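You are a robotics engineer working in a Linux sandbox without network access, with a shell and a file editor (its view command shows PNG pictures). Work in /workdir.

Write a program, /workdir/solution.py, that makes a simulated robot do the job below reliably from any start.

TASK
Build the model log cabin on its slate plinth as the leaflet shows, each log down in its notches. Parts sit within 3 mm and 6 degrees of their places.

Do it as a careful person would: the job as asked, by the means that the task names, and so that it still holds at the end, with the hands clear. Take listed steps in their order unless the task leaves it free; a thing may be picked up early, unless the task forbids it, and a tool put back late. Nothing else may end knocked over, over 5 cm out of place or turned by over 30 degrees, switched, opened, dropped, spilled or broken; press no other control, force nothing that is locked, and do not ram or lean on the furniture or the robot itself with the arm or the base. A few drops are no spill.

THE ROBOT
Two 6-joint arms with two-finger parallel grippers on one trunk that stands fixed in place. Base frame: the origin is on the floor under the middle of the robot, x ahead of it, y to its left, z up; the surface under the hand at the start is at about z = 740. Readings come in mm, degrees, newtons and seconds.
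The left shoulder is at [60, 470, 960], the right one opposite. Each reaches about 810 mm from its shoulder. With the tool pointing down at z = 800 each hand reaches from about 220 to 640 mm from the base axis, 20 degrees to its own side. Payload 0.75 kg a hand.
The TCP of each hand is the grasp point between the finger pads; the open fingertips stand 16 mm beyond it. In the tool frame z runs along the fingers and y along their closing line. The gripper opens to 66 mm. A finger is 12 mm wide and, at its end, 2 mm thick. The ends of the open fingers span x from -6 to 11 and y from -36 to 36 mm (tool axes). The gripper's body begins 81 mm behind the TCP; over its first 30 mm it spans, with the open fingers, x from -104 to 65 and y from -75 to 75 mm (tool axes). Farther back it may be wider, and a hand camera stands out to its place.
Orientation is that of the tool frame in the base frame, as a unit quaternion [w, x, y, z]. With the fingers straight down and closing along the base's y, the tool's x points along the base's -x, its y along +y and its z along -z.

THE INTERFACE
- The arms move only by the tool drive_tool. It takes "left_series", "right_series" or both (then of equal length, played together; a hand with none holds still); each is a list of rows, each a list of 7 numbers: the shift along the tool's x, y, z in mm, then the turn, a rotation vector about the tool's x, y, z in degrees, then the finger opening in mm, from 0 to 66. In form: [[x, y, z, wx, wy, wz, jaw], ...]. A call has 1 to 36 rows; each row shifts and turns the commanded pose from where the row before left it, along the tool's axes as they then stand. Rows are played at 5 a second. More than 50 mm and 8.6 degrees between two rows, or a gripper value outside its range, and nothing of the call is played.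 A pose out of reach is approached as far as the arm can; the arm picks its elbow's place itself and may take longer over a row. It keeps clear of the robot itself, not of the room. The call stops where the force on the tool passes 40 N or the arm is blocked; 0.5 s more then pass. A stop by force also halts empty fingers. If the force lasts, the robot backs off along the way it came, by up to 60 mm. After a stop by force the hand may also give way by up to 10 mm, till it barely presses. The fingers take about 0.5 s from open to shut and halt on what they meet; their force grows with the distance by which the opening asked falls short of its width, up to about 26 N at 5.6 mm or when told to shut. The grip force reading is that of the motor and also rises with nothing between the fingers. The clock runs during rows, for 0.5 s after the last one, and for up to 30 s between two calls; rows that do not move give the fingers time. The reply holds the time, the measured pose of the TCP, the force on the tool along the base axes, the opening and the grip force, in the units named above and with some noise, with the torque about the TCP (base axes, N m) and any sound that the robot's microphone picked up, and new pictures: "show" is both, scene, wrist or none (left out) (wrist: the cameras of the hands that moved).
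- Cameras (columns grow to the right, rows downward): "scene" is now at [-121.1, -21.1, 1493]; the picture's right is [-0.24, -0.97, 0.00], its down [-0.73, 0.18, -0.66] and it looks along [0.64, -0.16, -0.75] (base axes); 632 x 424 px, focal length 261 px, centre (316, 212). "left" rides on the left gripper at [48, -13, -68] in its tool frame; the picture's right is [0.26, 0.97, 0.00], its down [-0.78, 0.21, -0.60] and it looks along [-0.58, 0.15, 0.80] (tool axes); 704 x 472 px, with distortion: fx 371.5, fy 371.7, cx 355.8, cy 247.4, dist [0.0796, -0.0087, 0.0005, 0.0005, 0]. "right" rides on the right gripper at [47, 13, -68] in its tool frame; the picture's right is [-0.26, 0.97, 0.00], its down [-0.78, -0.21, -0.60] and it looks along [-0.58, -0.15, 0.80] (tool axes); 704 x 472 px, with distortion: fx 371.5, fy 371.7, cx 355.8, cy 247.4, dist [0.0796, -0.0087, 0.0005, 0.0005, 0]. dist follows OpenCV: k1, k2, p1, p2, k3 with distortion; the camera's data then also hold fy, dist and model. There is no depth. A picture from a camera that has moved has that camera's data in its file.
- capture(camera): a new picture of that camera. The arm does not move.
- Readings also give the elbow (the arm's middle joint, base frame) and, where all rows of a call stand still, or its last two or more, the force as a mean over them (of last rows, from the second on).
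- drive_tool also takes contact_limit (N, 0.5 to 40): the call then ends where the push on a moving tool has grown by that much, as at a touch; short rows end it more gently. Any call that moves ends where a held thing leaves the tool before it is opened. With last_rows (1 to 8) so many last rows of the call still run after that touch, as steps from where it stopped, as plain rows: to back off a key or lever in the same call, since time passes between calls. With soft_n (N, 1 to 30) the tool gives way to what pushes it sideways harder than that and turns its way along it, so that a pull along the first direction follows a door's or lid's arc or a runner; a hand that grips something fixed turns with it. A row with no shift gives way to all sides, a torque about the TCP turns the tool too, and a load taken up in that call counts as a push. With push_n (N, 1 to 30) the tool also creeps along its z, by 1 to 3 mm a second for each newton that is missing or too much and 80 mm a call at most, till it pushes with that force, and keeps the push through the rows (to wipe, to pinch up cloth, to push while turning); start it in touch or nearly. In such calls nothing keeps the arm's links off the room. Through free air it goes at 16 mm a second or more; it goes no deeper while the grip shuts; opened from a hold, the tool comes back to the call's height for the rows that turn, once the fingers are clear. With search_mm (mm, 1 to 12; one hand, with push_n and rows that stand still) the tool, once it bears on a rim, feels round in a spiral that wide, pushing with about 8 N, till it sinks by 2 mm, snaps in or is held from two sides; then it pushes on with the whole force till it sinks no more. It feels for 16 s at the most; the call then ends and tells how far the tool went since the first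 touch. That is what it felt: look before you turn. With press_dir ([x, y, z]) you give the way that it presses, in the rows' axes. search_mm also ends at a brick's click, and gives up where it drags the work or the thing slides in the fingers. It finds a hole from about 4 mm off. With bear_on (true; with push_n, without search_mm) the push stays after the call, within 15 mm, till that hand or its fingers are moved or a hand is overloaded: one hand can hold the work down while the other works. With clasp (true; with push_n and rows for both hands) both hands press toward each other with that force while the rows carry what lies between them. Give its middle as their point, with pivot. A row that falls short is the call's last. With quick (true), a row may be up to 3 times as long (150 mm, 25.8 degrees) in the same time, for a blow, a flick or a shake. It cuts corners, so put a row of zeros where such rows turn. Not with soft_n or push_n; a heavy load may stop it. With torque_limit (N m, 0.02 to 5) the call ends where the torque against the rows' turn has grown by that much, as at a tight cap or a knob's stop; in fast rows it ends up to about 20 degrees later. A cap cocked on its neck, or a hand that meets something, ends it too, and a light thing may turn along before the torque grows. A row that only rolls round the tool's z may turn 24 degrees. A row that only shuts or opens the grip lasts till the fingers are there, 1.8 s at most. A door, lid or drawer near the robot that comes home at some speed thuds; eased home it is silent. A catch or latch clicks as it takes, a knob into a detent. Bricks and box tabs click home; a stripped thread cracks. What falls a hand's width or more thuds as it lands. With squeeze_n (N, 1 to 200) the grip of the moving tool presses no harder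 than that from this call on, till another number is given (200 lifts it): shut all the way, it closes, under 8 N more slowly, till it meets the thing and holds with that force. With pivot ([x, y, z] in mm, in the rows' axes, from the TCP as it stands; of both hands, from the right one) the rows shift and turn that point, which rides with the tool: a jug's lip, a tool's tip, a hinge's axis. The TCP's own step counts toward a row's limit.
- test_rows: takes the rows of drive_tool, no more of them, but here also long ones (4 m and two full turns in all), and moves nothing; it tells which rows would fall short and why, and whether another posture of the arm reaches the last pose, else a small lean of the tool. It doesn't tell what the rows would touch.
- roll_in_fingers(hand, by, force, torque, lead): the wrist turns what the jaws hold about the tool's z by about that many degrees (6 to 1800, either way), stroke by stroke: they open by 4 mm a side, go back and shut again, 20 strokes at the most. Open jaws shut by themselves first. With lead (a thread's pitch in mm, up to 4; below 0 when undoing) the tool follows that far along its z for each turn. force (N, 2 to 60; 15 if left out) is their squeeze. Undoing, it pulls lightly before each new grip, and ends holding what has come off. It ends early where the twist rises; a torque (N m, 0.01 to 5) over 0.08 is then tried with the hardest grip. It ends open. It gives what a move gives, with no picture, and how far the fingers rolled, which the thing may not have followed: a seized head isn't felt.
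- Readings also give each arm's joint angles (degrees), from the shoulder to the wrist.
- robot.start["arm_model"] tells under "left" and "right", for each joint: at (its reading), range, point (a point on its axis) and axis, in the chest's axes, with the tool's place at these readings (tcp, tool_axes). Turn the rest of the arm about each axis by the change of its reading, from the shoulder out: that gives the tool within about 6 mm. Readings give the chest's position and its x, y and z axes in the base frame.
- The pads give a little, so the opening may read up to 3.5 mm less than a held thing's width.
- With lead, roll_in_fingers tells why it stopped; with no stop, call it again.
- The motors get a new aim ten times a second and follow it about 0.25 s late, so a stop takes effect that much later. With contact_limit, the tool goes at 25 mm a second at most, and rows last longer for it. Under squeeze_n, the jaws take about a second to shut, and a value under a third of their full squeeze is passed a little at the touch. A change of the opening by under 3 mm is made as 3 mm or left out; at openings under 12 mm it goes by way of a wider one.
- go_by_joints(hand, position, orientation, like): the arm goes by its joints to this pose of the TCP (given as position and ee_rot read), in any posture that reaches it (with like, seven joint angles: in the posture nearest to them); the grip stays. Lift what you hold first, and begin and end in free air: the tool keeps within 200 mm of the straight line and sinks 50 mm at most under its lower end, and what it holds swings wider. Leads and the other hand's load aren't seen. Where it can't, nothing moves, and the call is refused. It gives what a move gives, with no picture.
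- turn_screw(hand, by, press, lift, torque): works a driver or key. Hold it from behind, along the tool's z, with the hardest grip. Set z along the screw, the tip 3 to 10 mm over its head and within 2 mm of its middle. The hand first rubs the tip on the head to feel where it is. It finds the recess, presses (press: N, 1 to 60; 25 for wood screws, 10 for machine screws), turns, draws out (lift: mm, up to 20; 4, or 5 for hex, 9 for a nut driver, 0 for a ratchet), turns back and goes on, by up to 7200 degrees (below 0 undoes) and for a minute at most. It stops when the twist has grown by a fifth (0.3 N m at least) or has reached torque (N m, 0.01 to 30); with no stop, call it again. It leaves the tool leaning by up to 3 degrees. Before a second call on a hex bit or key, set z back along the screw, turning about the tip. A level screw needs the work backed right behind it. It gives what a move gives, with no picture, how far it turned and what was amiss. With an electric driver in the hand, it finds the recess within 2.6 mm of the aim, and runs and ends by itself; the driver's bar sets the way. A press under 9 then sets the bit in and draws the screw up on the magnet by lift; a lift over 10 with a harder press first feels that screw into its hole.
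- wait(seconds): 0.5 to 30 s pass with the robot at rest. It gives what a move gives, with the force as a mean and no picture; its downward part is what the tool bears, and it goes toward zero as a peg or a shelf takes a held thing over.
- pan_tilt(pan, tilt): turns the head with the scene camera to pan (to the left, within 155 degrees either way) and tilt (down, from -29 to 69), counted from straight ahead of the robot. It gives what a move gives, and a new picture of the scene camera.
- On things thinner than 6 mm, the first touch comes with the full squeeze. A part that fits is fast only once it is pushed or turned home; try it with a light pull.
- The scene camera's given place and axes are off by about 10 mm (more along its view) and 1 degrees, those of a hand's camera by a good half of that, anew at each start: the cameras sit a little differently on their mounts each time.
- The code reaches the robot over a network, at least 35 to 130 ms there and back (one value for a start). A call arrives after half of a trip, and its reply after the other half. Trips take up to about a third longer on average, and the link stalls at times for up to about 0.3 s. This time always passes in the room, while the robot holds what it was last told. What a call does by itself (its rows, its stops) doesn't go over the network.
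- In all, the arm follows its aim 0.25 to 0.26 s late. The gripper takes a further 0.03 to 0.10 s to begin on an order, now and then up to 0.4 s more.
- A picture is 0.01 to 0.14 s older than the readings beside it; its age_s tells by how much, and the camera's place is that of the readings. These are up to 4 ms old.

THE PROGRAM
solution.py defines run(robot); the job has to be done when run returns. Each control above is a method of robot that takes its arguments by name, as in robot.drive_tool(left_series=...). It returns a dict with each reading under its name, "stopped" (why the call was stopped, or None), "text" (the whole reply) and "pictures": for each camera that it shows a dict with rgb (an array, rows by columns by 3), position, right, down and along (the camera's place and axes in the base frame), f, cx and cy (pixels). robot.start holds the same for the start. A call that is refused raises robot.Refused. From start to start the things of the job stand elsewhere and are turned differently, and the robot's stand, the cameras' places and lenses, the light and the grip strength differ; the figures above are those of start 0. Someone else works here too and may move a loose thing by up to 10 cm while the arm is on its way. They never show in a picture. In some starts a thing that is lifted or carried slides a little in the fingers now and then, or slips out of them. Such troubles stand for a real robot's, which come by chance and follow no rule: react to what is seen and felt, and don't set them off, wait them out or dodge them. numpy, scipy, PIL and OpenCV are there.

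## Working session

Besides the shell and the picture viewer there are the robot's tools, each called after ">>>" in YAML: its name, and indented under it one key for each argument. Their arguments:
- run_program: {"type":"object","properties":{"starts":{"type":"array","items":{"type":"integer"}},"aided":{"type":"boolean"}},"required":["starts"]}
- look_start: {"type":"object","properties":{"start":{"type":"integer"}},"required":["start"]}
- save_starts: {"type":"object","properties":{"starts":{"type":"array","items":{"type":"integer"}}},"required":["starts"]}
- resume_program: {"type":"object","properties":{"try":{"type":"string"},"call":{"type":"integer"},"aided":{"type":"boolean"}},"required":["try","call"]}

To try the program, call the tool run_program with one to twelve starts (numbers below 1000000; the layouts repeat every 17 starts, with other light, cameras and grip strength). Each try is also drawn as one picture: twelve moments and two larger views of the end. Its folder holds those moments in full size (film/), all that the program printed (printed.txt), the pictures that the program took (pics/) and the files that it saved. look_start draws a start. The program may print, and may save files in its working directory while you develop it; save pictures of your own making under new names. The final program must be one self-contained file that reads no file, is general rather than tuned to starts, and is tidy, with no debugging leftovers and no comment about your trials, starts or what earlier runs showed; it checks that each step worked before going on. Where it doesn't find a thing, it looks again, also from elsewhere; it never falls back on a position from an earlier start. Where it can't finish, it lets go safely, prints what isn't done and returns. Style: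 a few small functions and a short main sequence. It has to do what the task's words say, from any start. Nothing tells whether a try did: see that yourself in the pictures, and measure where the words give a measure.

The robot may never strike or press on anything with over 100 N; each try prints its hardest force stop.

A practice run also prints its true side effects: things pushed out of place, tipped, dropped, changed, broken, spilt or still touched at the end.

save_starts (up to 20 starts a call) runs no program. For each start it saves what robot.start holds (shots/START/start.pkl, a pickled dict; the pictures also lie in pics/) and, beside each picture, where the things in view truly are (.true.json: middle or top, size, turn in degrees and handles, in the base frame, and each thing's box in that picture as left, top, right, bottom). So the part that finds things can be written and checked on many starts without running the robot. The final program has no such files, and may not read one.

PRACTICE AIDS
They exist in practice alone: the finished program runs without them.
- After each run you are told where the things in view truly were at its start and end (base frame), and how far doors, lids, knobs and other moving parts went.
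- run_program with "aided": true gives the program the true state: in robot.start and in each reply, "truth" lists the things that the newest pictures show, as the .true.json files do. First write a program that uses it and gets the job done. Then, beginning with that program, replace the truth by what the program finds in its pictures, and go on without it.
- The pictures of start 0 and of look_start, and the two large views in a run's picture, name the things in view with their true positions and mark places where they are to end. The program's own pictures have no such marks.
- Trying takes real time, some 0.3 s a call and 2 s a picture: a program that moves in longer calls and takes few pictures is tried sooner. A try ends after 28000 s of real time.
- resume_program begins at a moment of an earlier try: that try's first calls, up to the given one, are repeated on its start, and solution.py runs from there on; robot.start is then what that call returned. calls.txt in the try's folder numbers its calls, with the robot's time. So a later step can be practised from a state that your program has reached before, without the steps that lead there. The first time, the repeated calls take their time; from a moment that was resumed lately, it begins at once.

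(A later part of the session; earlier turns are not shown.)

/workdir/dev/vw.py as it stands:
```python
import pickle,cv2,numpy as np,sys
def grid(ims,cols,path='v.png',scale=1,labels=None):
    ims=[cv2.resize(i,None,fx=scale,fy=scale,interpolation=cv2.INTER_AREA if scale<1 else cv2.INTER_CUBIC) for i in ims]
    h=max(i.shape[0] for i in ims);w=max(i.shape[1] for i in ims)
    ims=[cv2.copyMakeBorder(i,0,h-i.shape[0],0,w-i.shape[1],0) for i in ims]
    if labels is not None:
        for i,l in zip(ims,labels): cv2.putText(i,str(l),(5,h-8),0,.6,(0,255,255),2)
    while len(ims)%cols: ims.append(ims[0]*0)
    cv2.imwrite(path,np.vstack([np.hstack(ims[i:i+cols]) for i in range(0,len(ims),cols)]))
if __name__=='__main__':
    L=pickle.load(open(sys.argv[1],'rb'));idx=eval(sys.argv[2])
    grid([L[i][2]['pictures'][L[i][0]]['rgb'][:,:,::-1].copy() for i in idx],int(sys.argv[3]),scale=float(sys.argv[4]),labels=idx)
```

View /workdir/dev/v1.png

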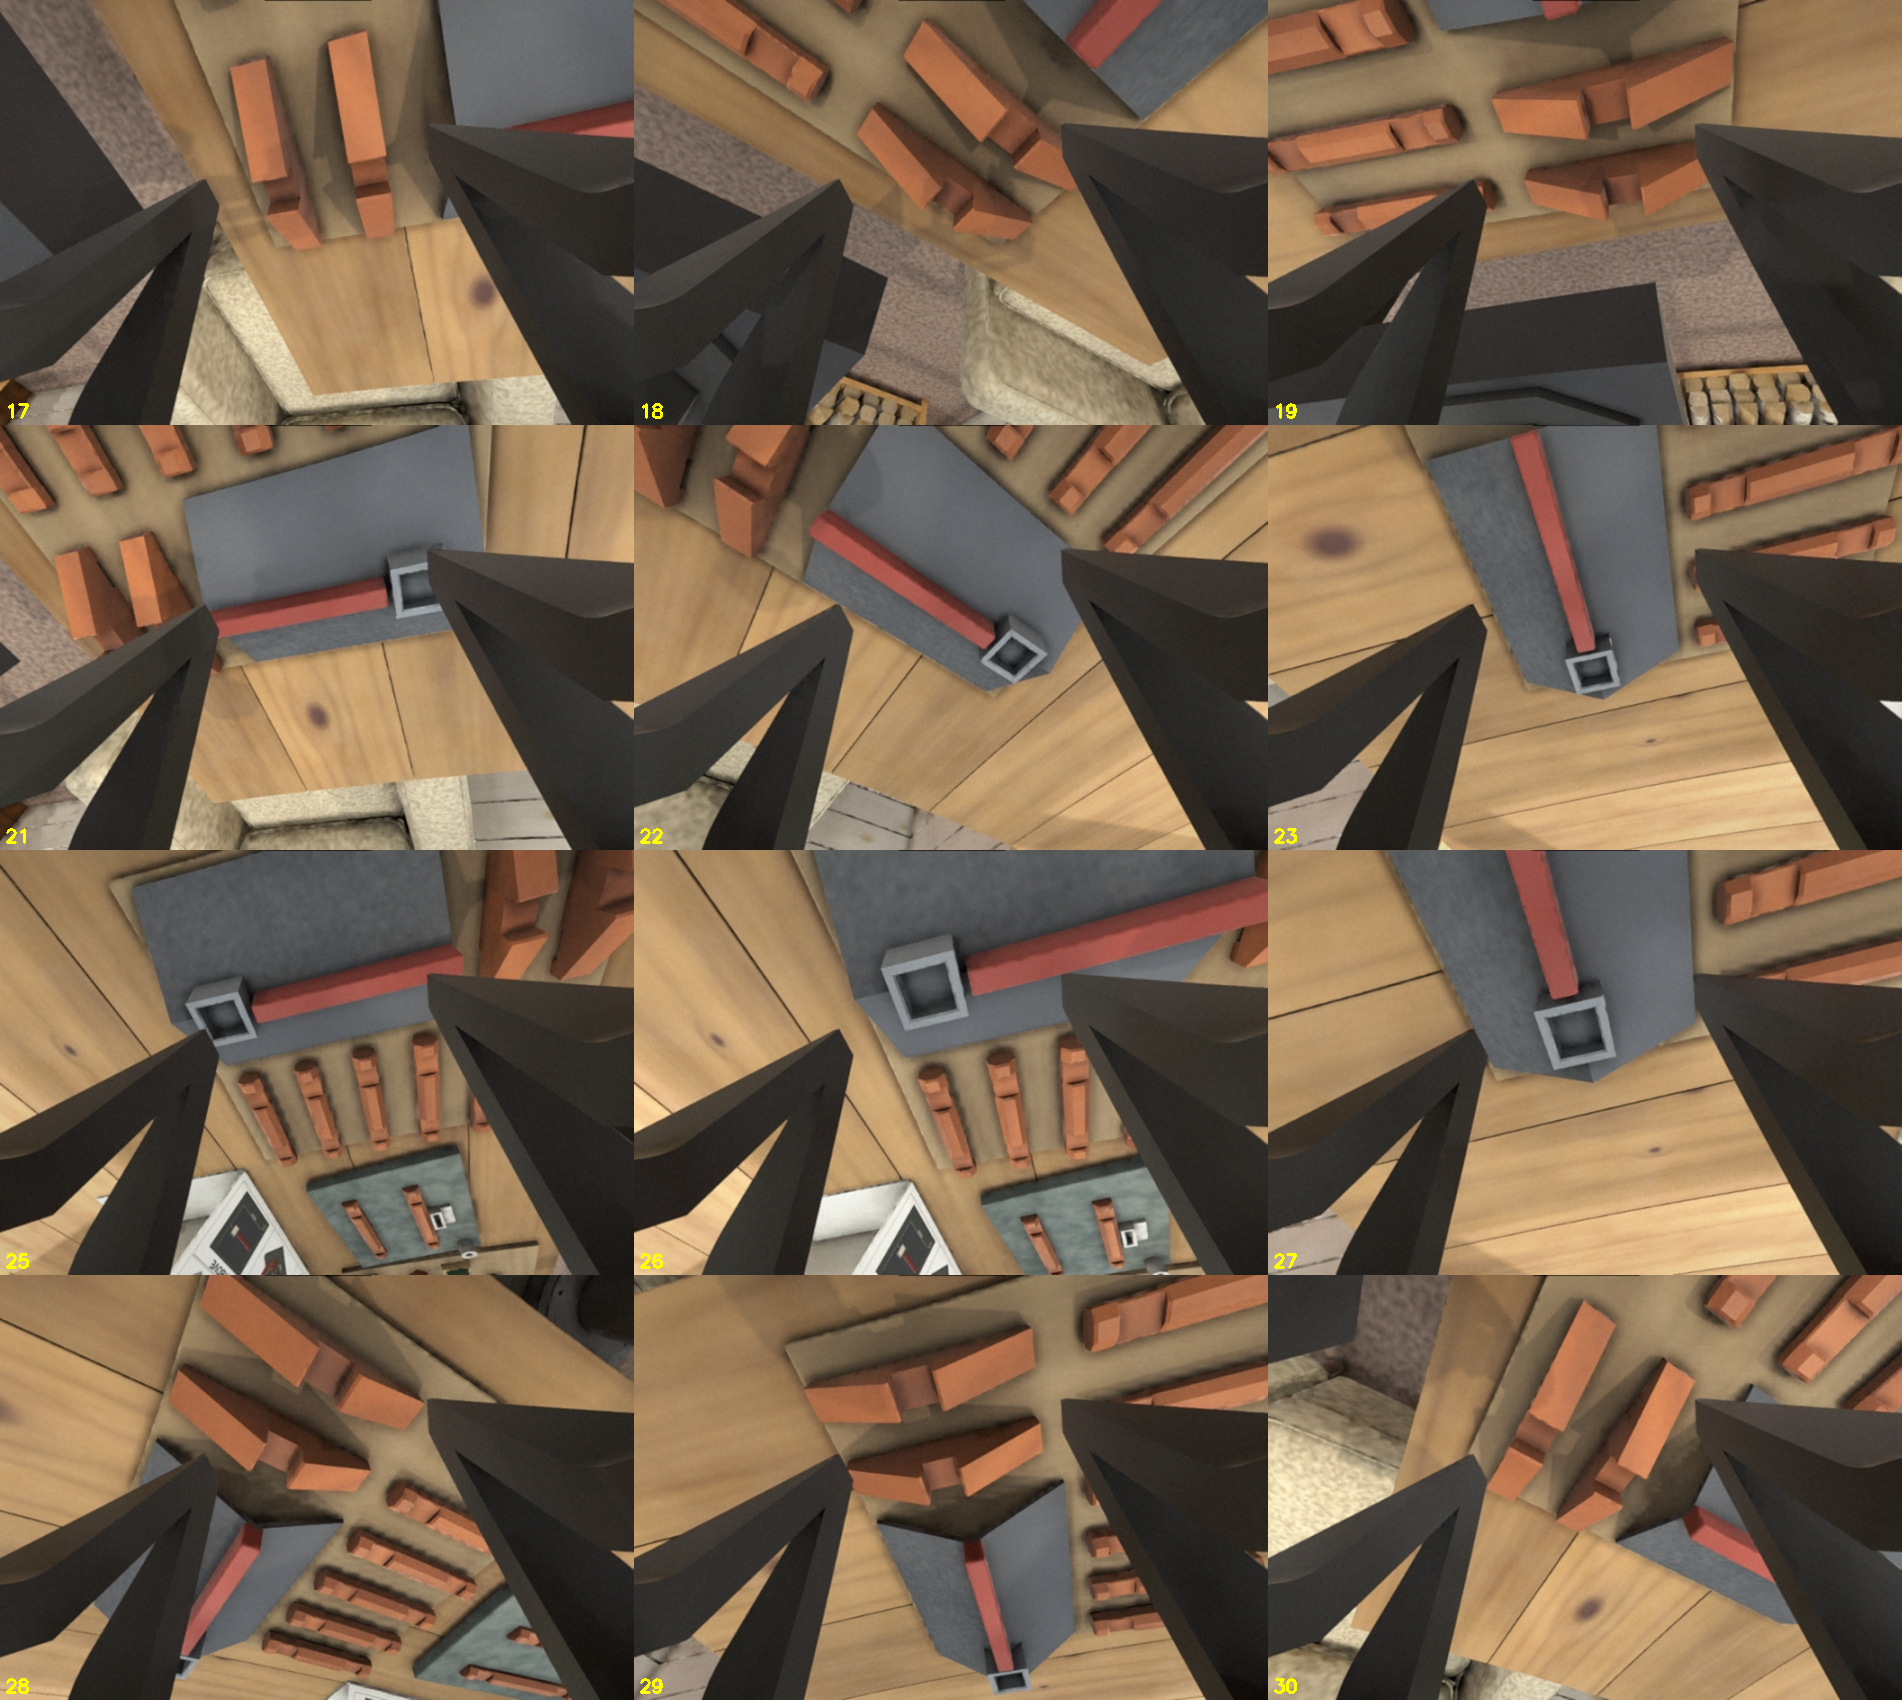

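View /workdir/dev/v.png

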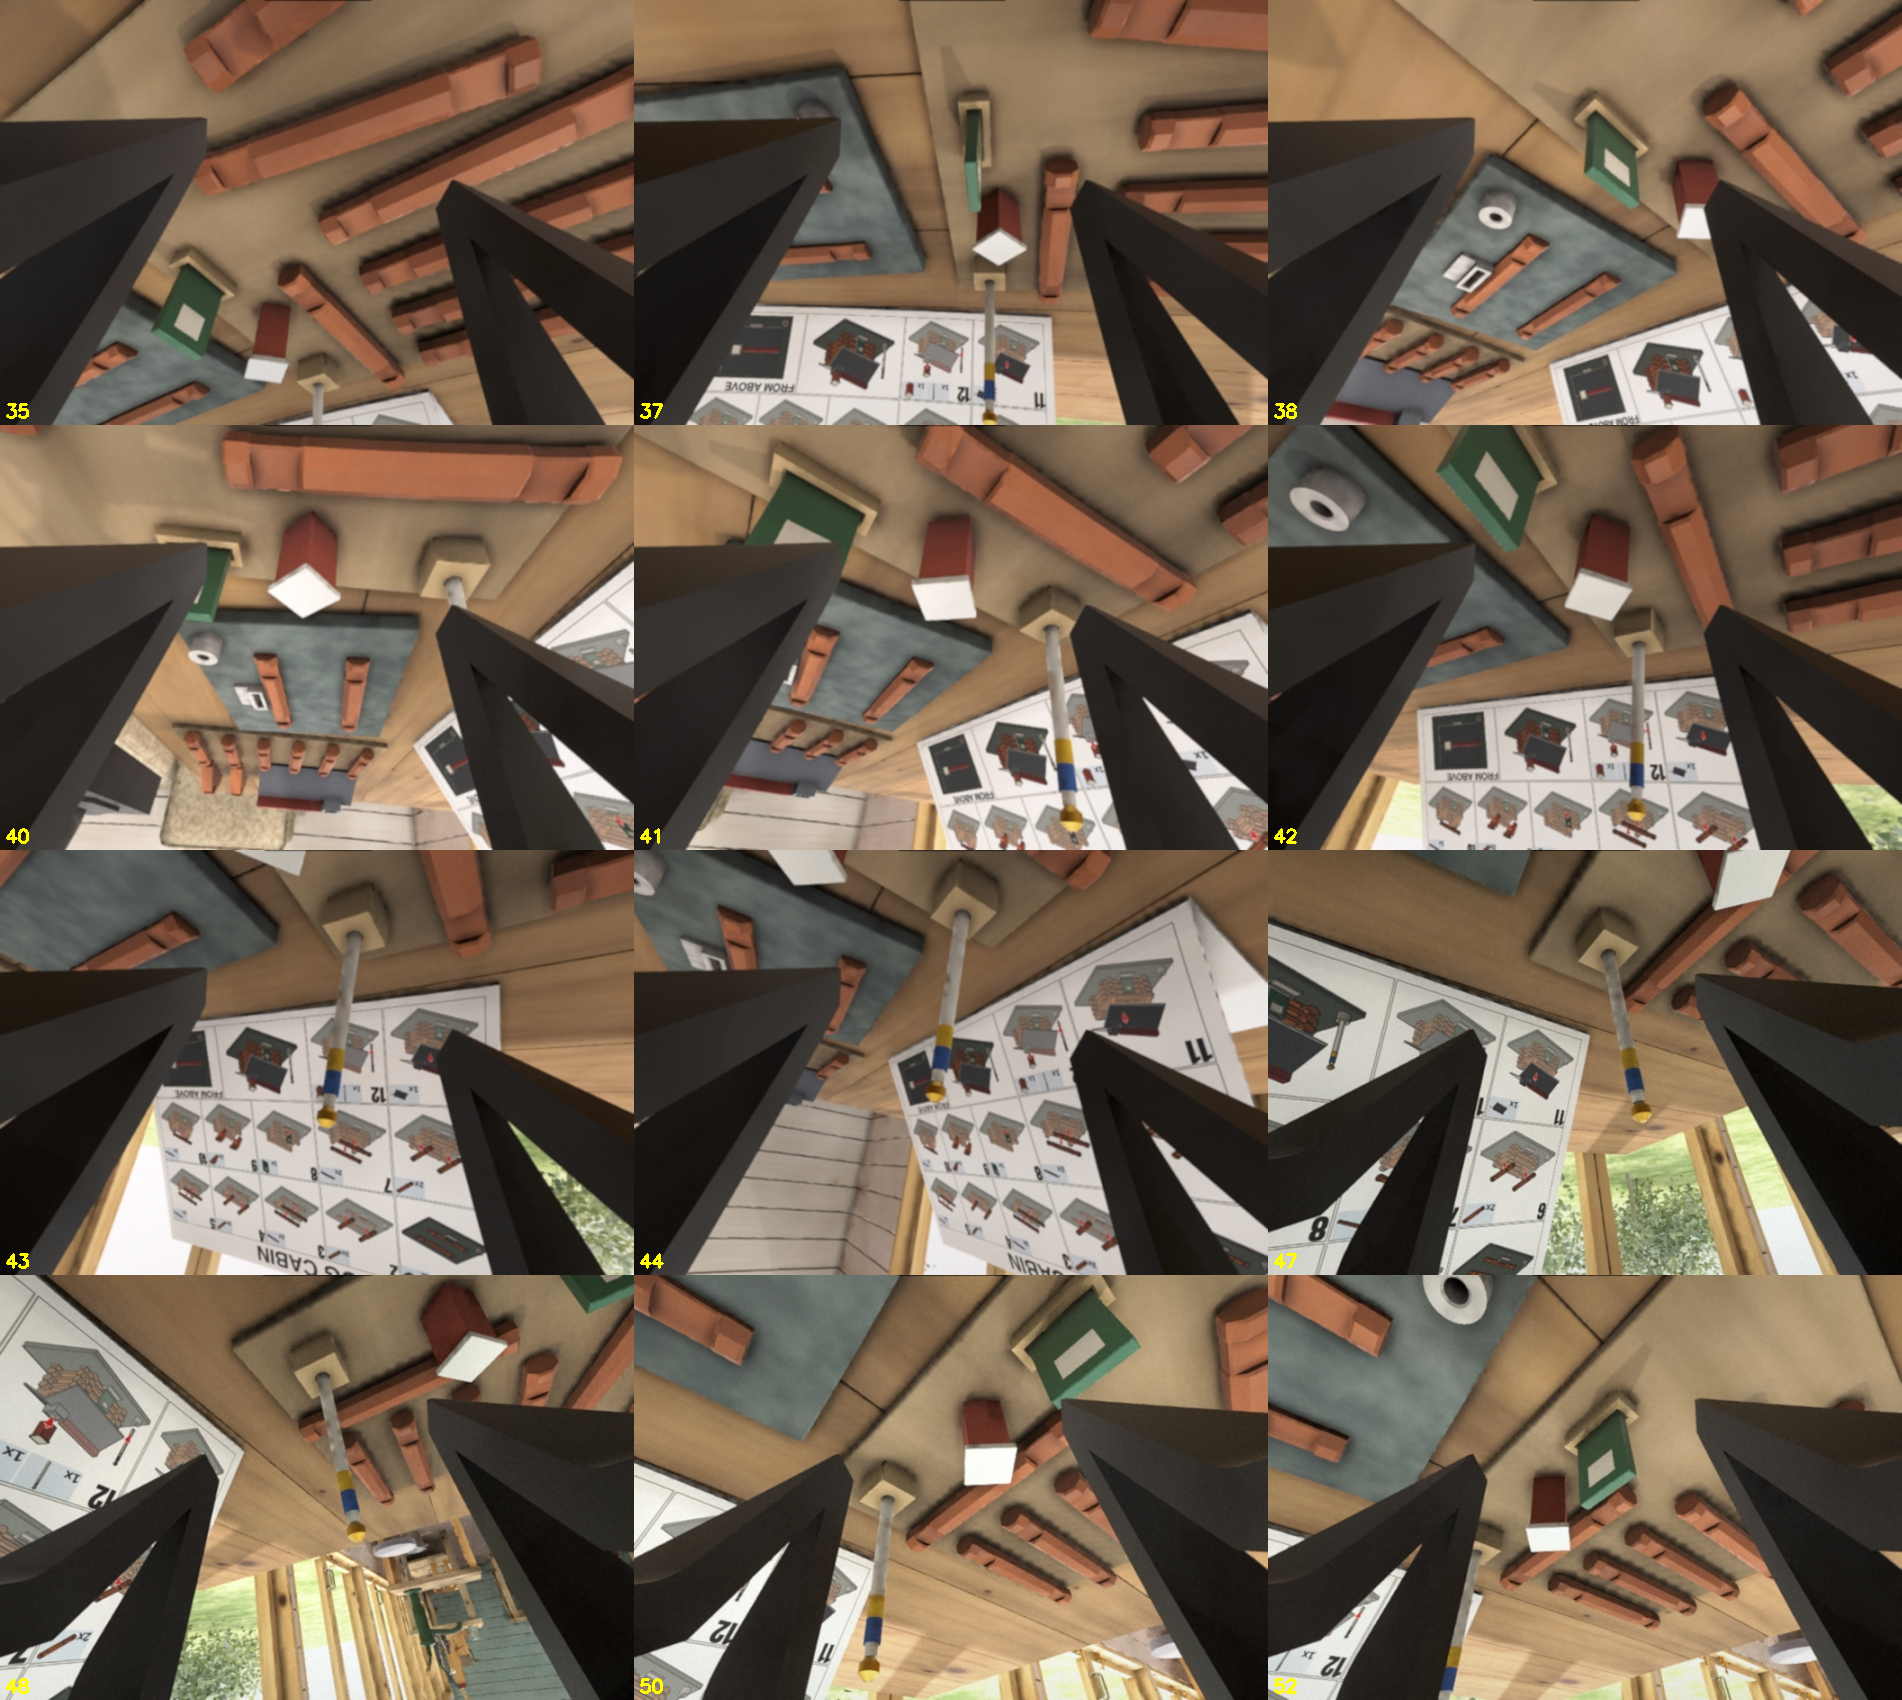

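```bash
cd /workdir/dev
python3 -c "
from vw import *
L=pickle.load(open('../runs/004_start0/log.pkl','rb'))
im=lambda i:L[i][2]['pictures'][L[i][0]]['rgb'][:,:,::-1].copy()
grid([im(15)[0:150,330:530],im(41)[80:230,460:660],im(6)[10:160,170:370],im(6)[80:230,300:500],im(19)[120:270,270:470],im(50)[280:430,340:540]],3,scale=3.2)"
```

```text
(no output)
```

View /workdir/dev/v.png

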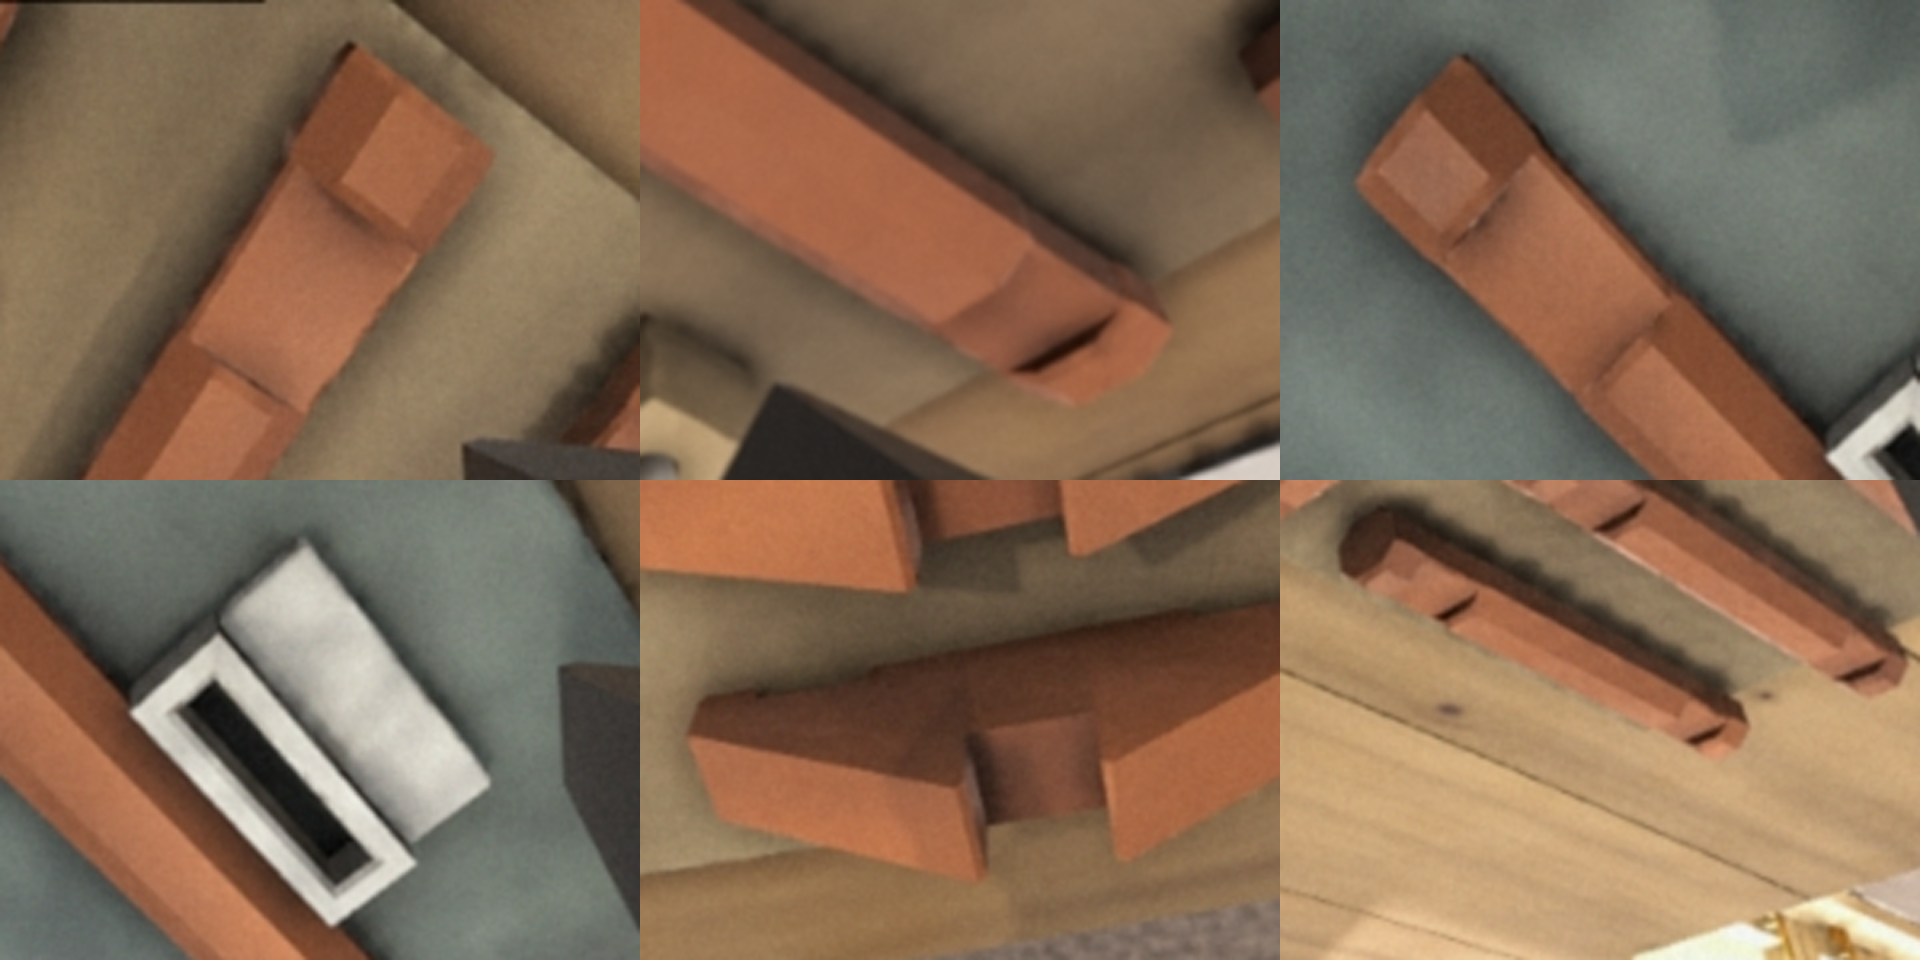

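```bash
cd /workdir/dev && python3 -c "
from vw import *
ims=[];hs=[]
for s in range(17):
    st=pickle.load(open(f'../shots/{s}/start.pkl','rb'))
    for h in ('left','right'):
        rgb=st['pictures'][h]['rgb'];ims.append(rgb[:,:,::-1].copy())
grid(ims,6,scale=.45,labels=[i//2 for i in range(34)])"
```

```text
(no output)
```

View /workdir/dev/v.png

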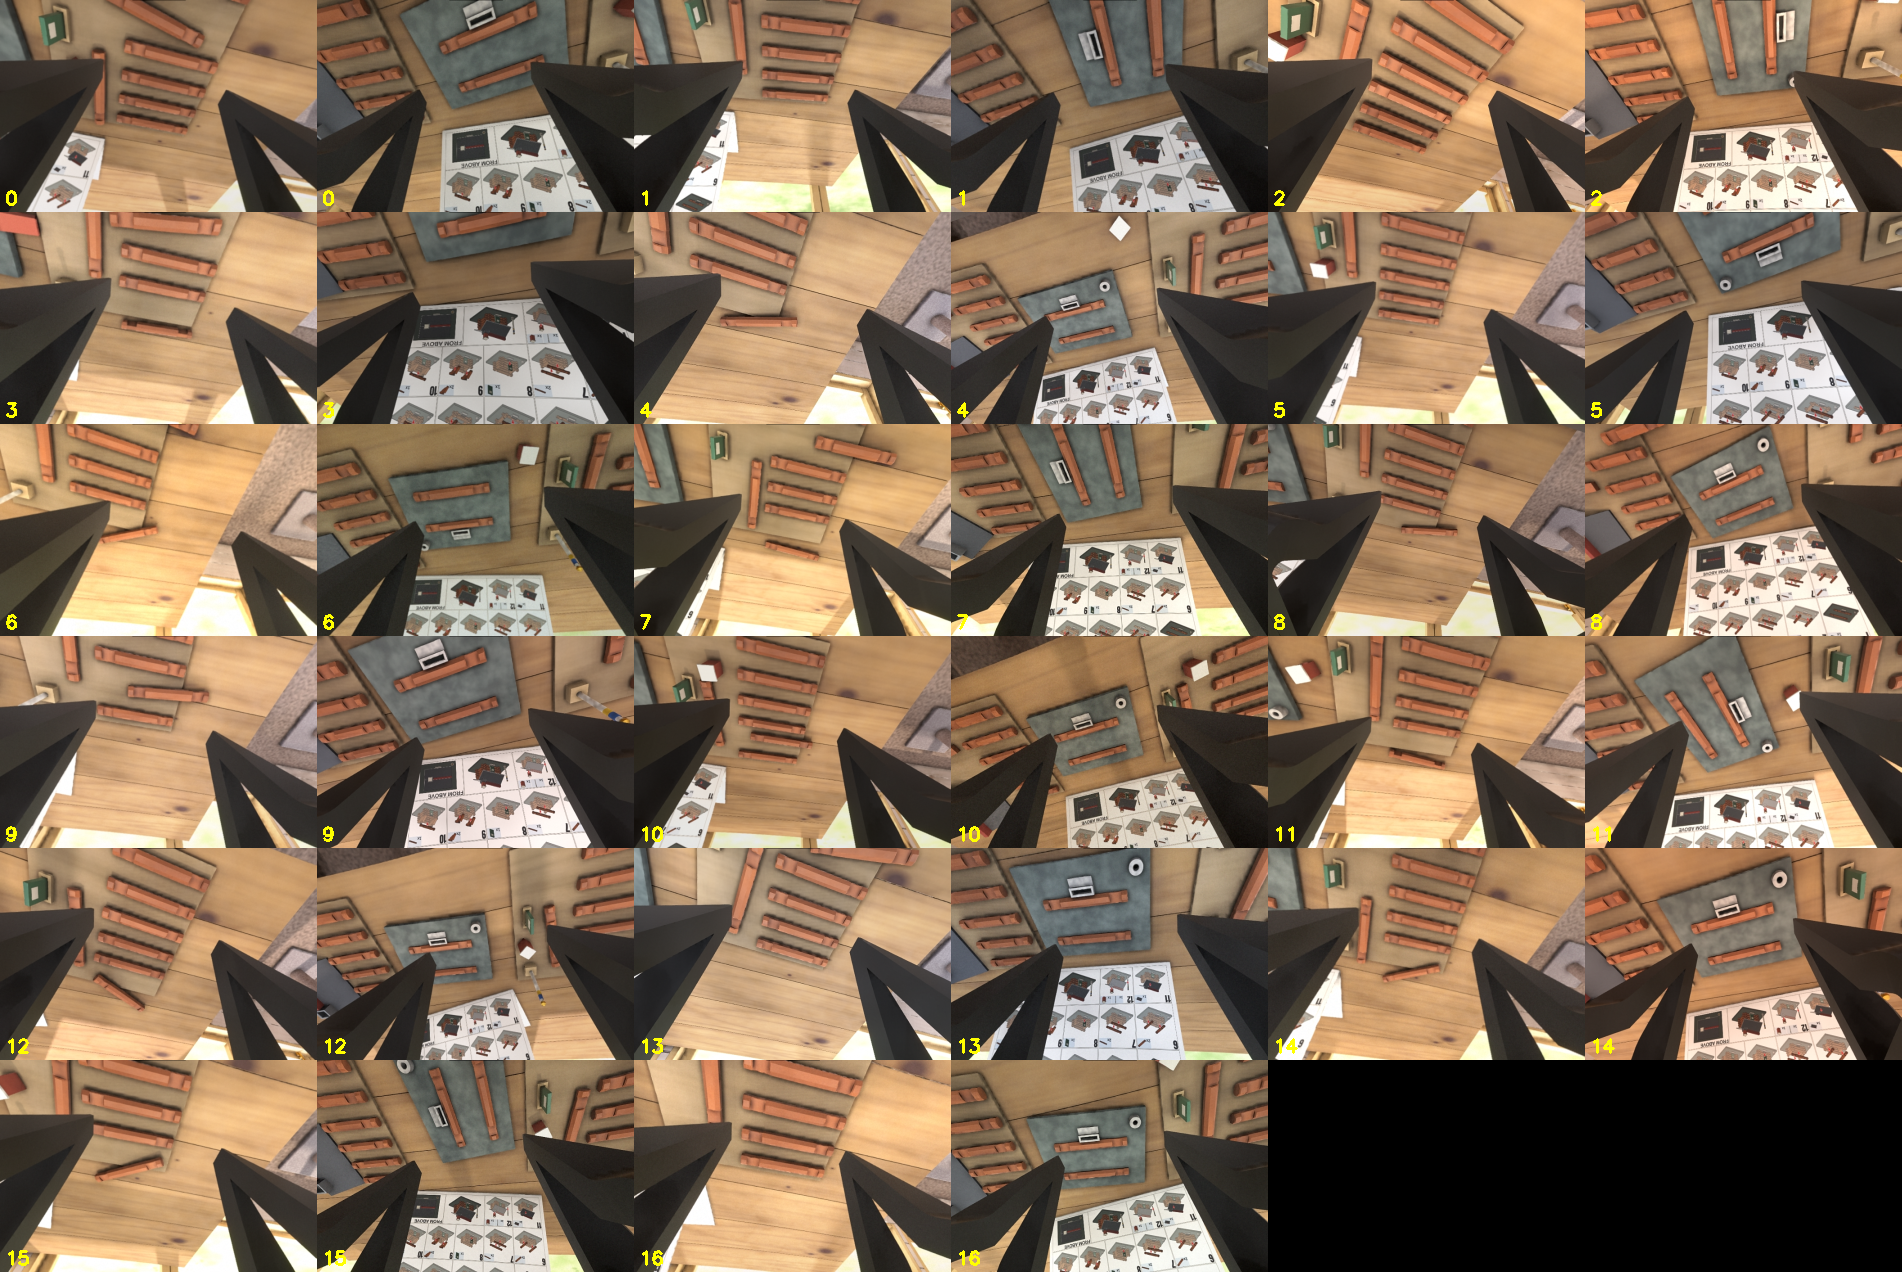

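```bash
cd /workdir/dev && python3 -c "
from vw import *
ims=[];hs=[]
for s in range(17):
    st=pickle.load(open(f'../shots/{s}/start.pkl','rb'))
    for h in ('left','right'):
        f=cv2.GaussianBlur(st['pictures'][h]['rgb'].astype(np.float32),(0,0),1)+4
        a=np.log(f[...,0]/f[...,1]);b=np.log(f[...,1]/f[...,2]);m=f.max(2)>70
        H=np.histogram2d(b[m],a[m],bins=(130,150),range=((-.4,.9),(-.5,1)))[0]
        H=cv2.applyColorMap(np.clip(np.log1p(H)*32,0,255).astype(np.uint8),cv2.COLORMAP_TURBO)
        H=cv2.resize(H,None,fx=2,fy=2);H[80::40]=128;H[:,100::40]=128
        ims.append(H)
grid(ims[:24],6,labels=[i//2 for i in range(34)])"
```

```text
(no output)
```

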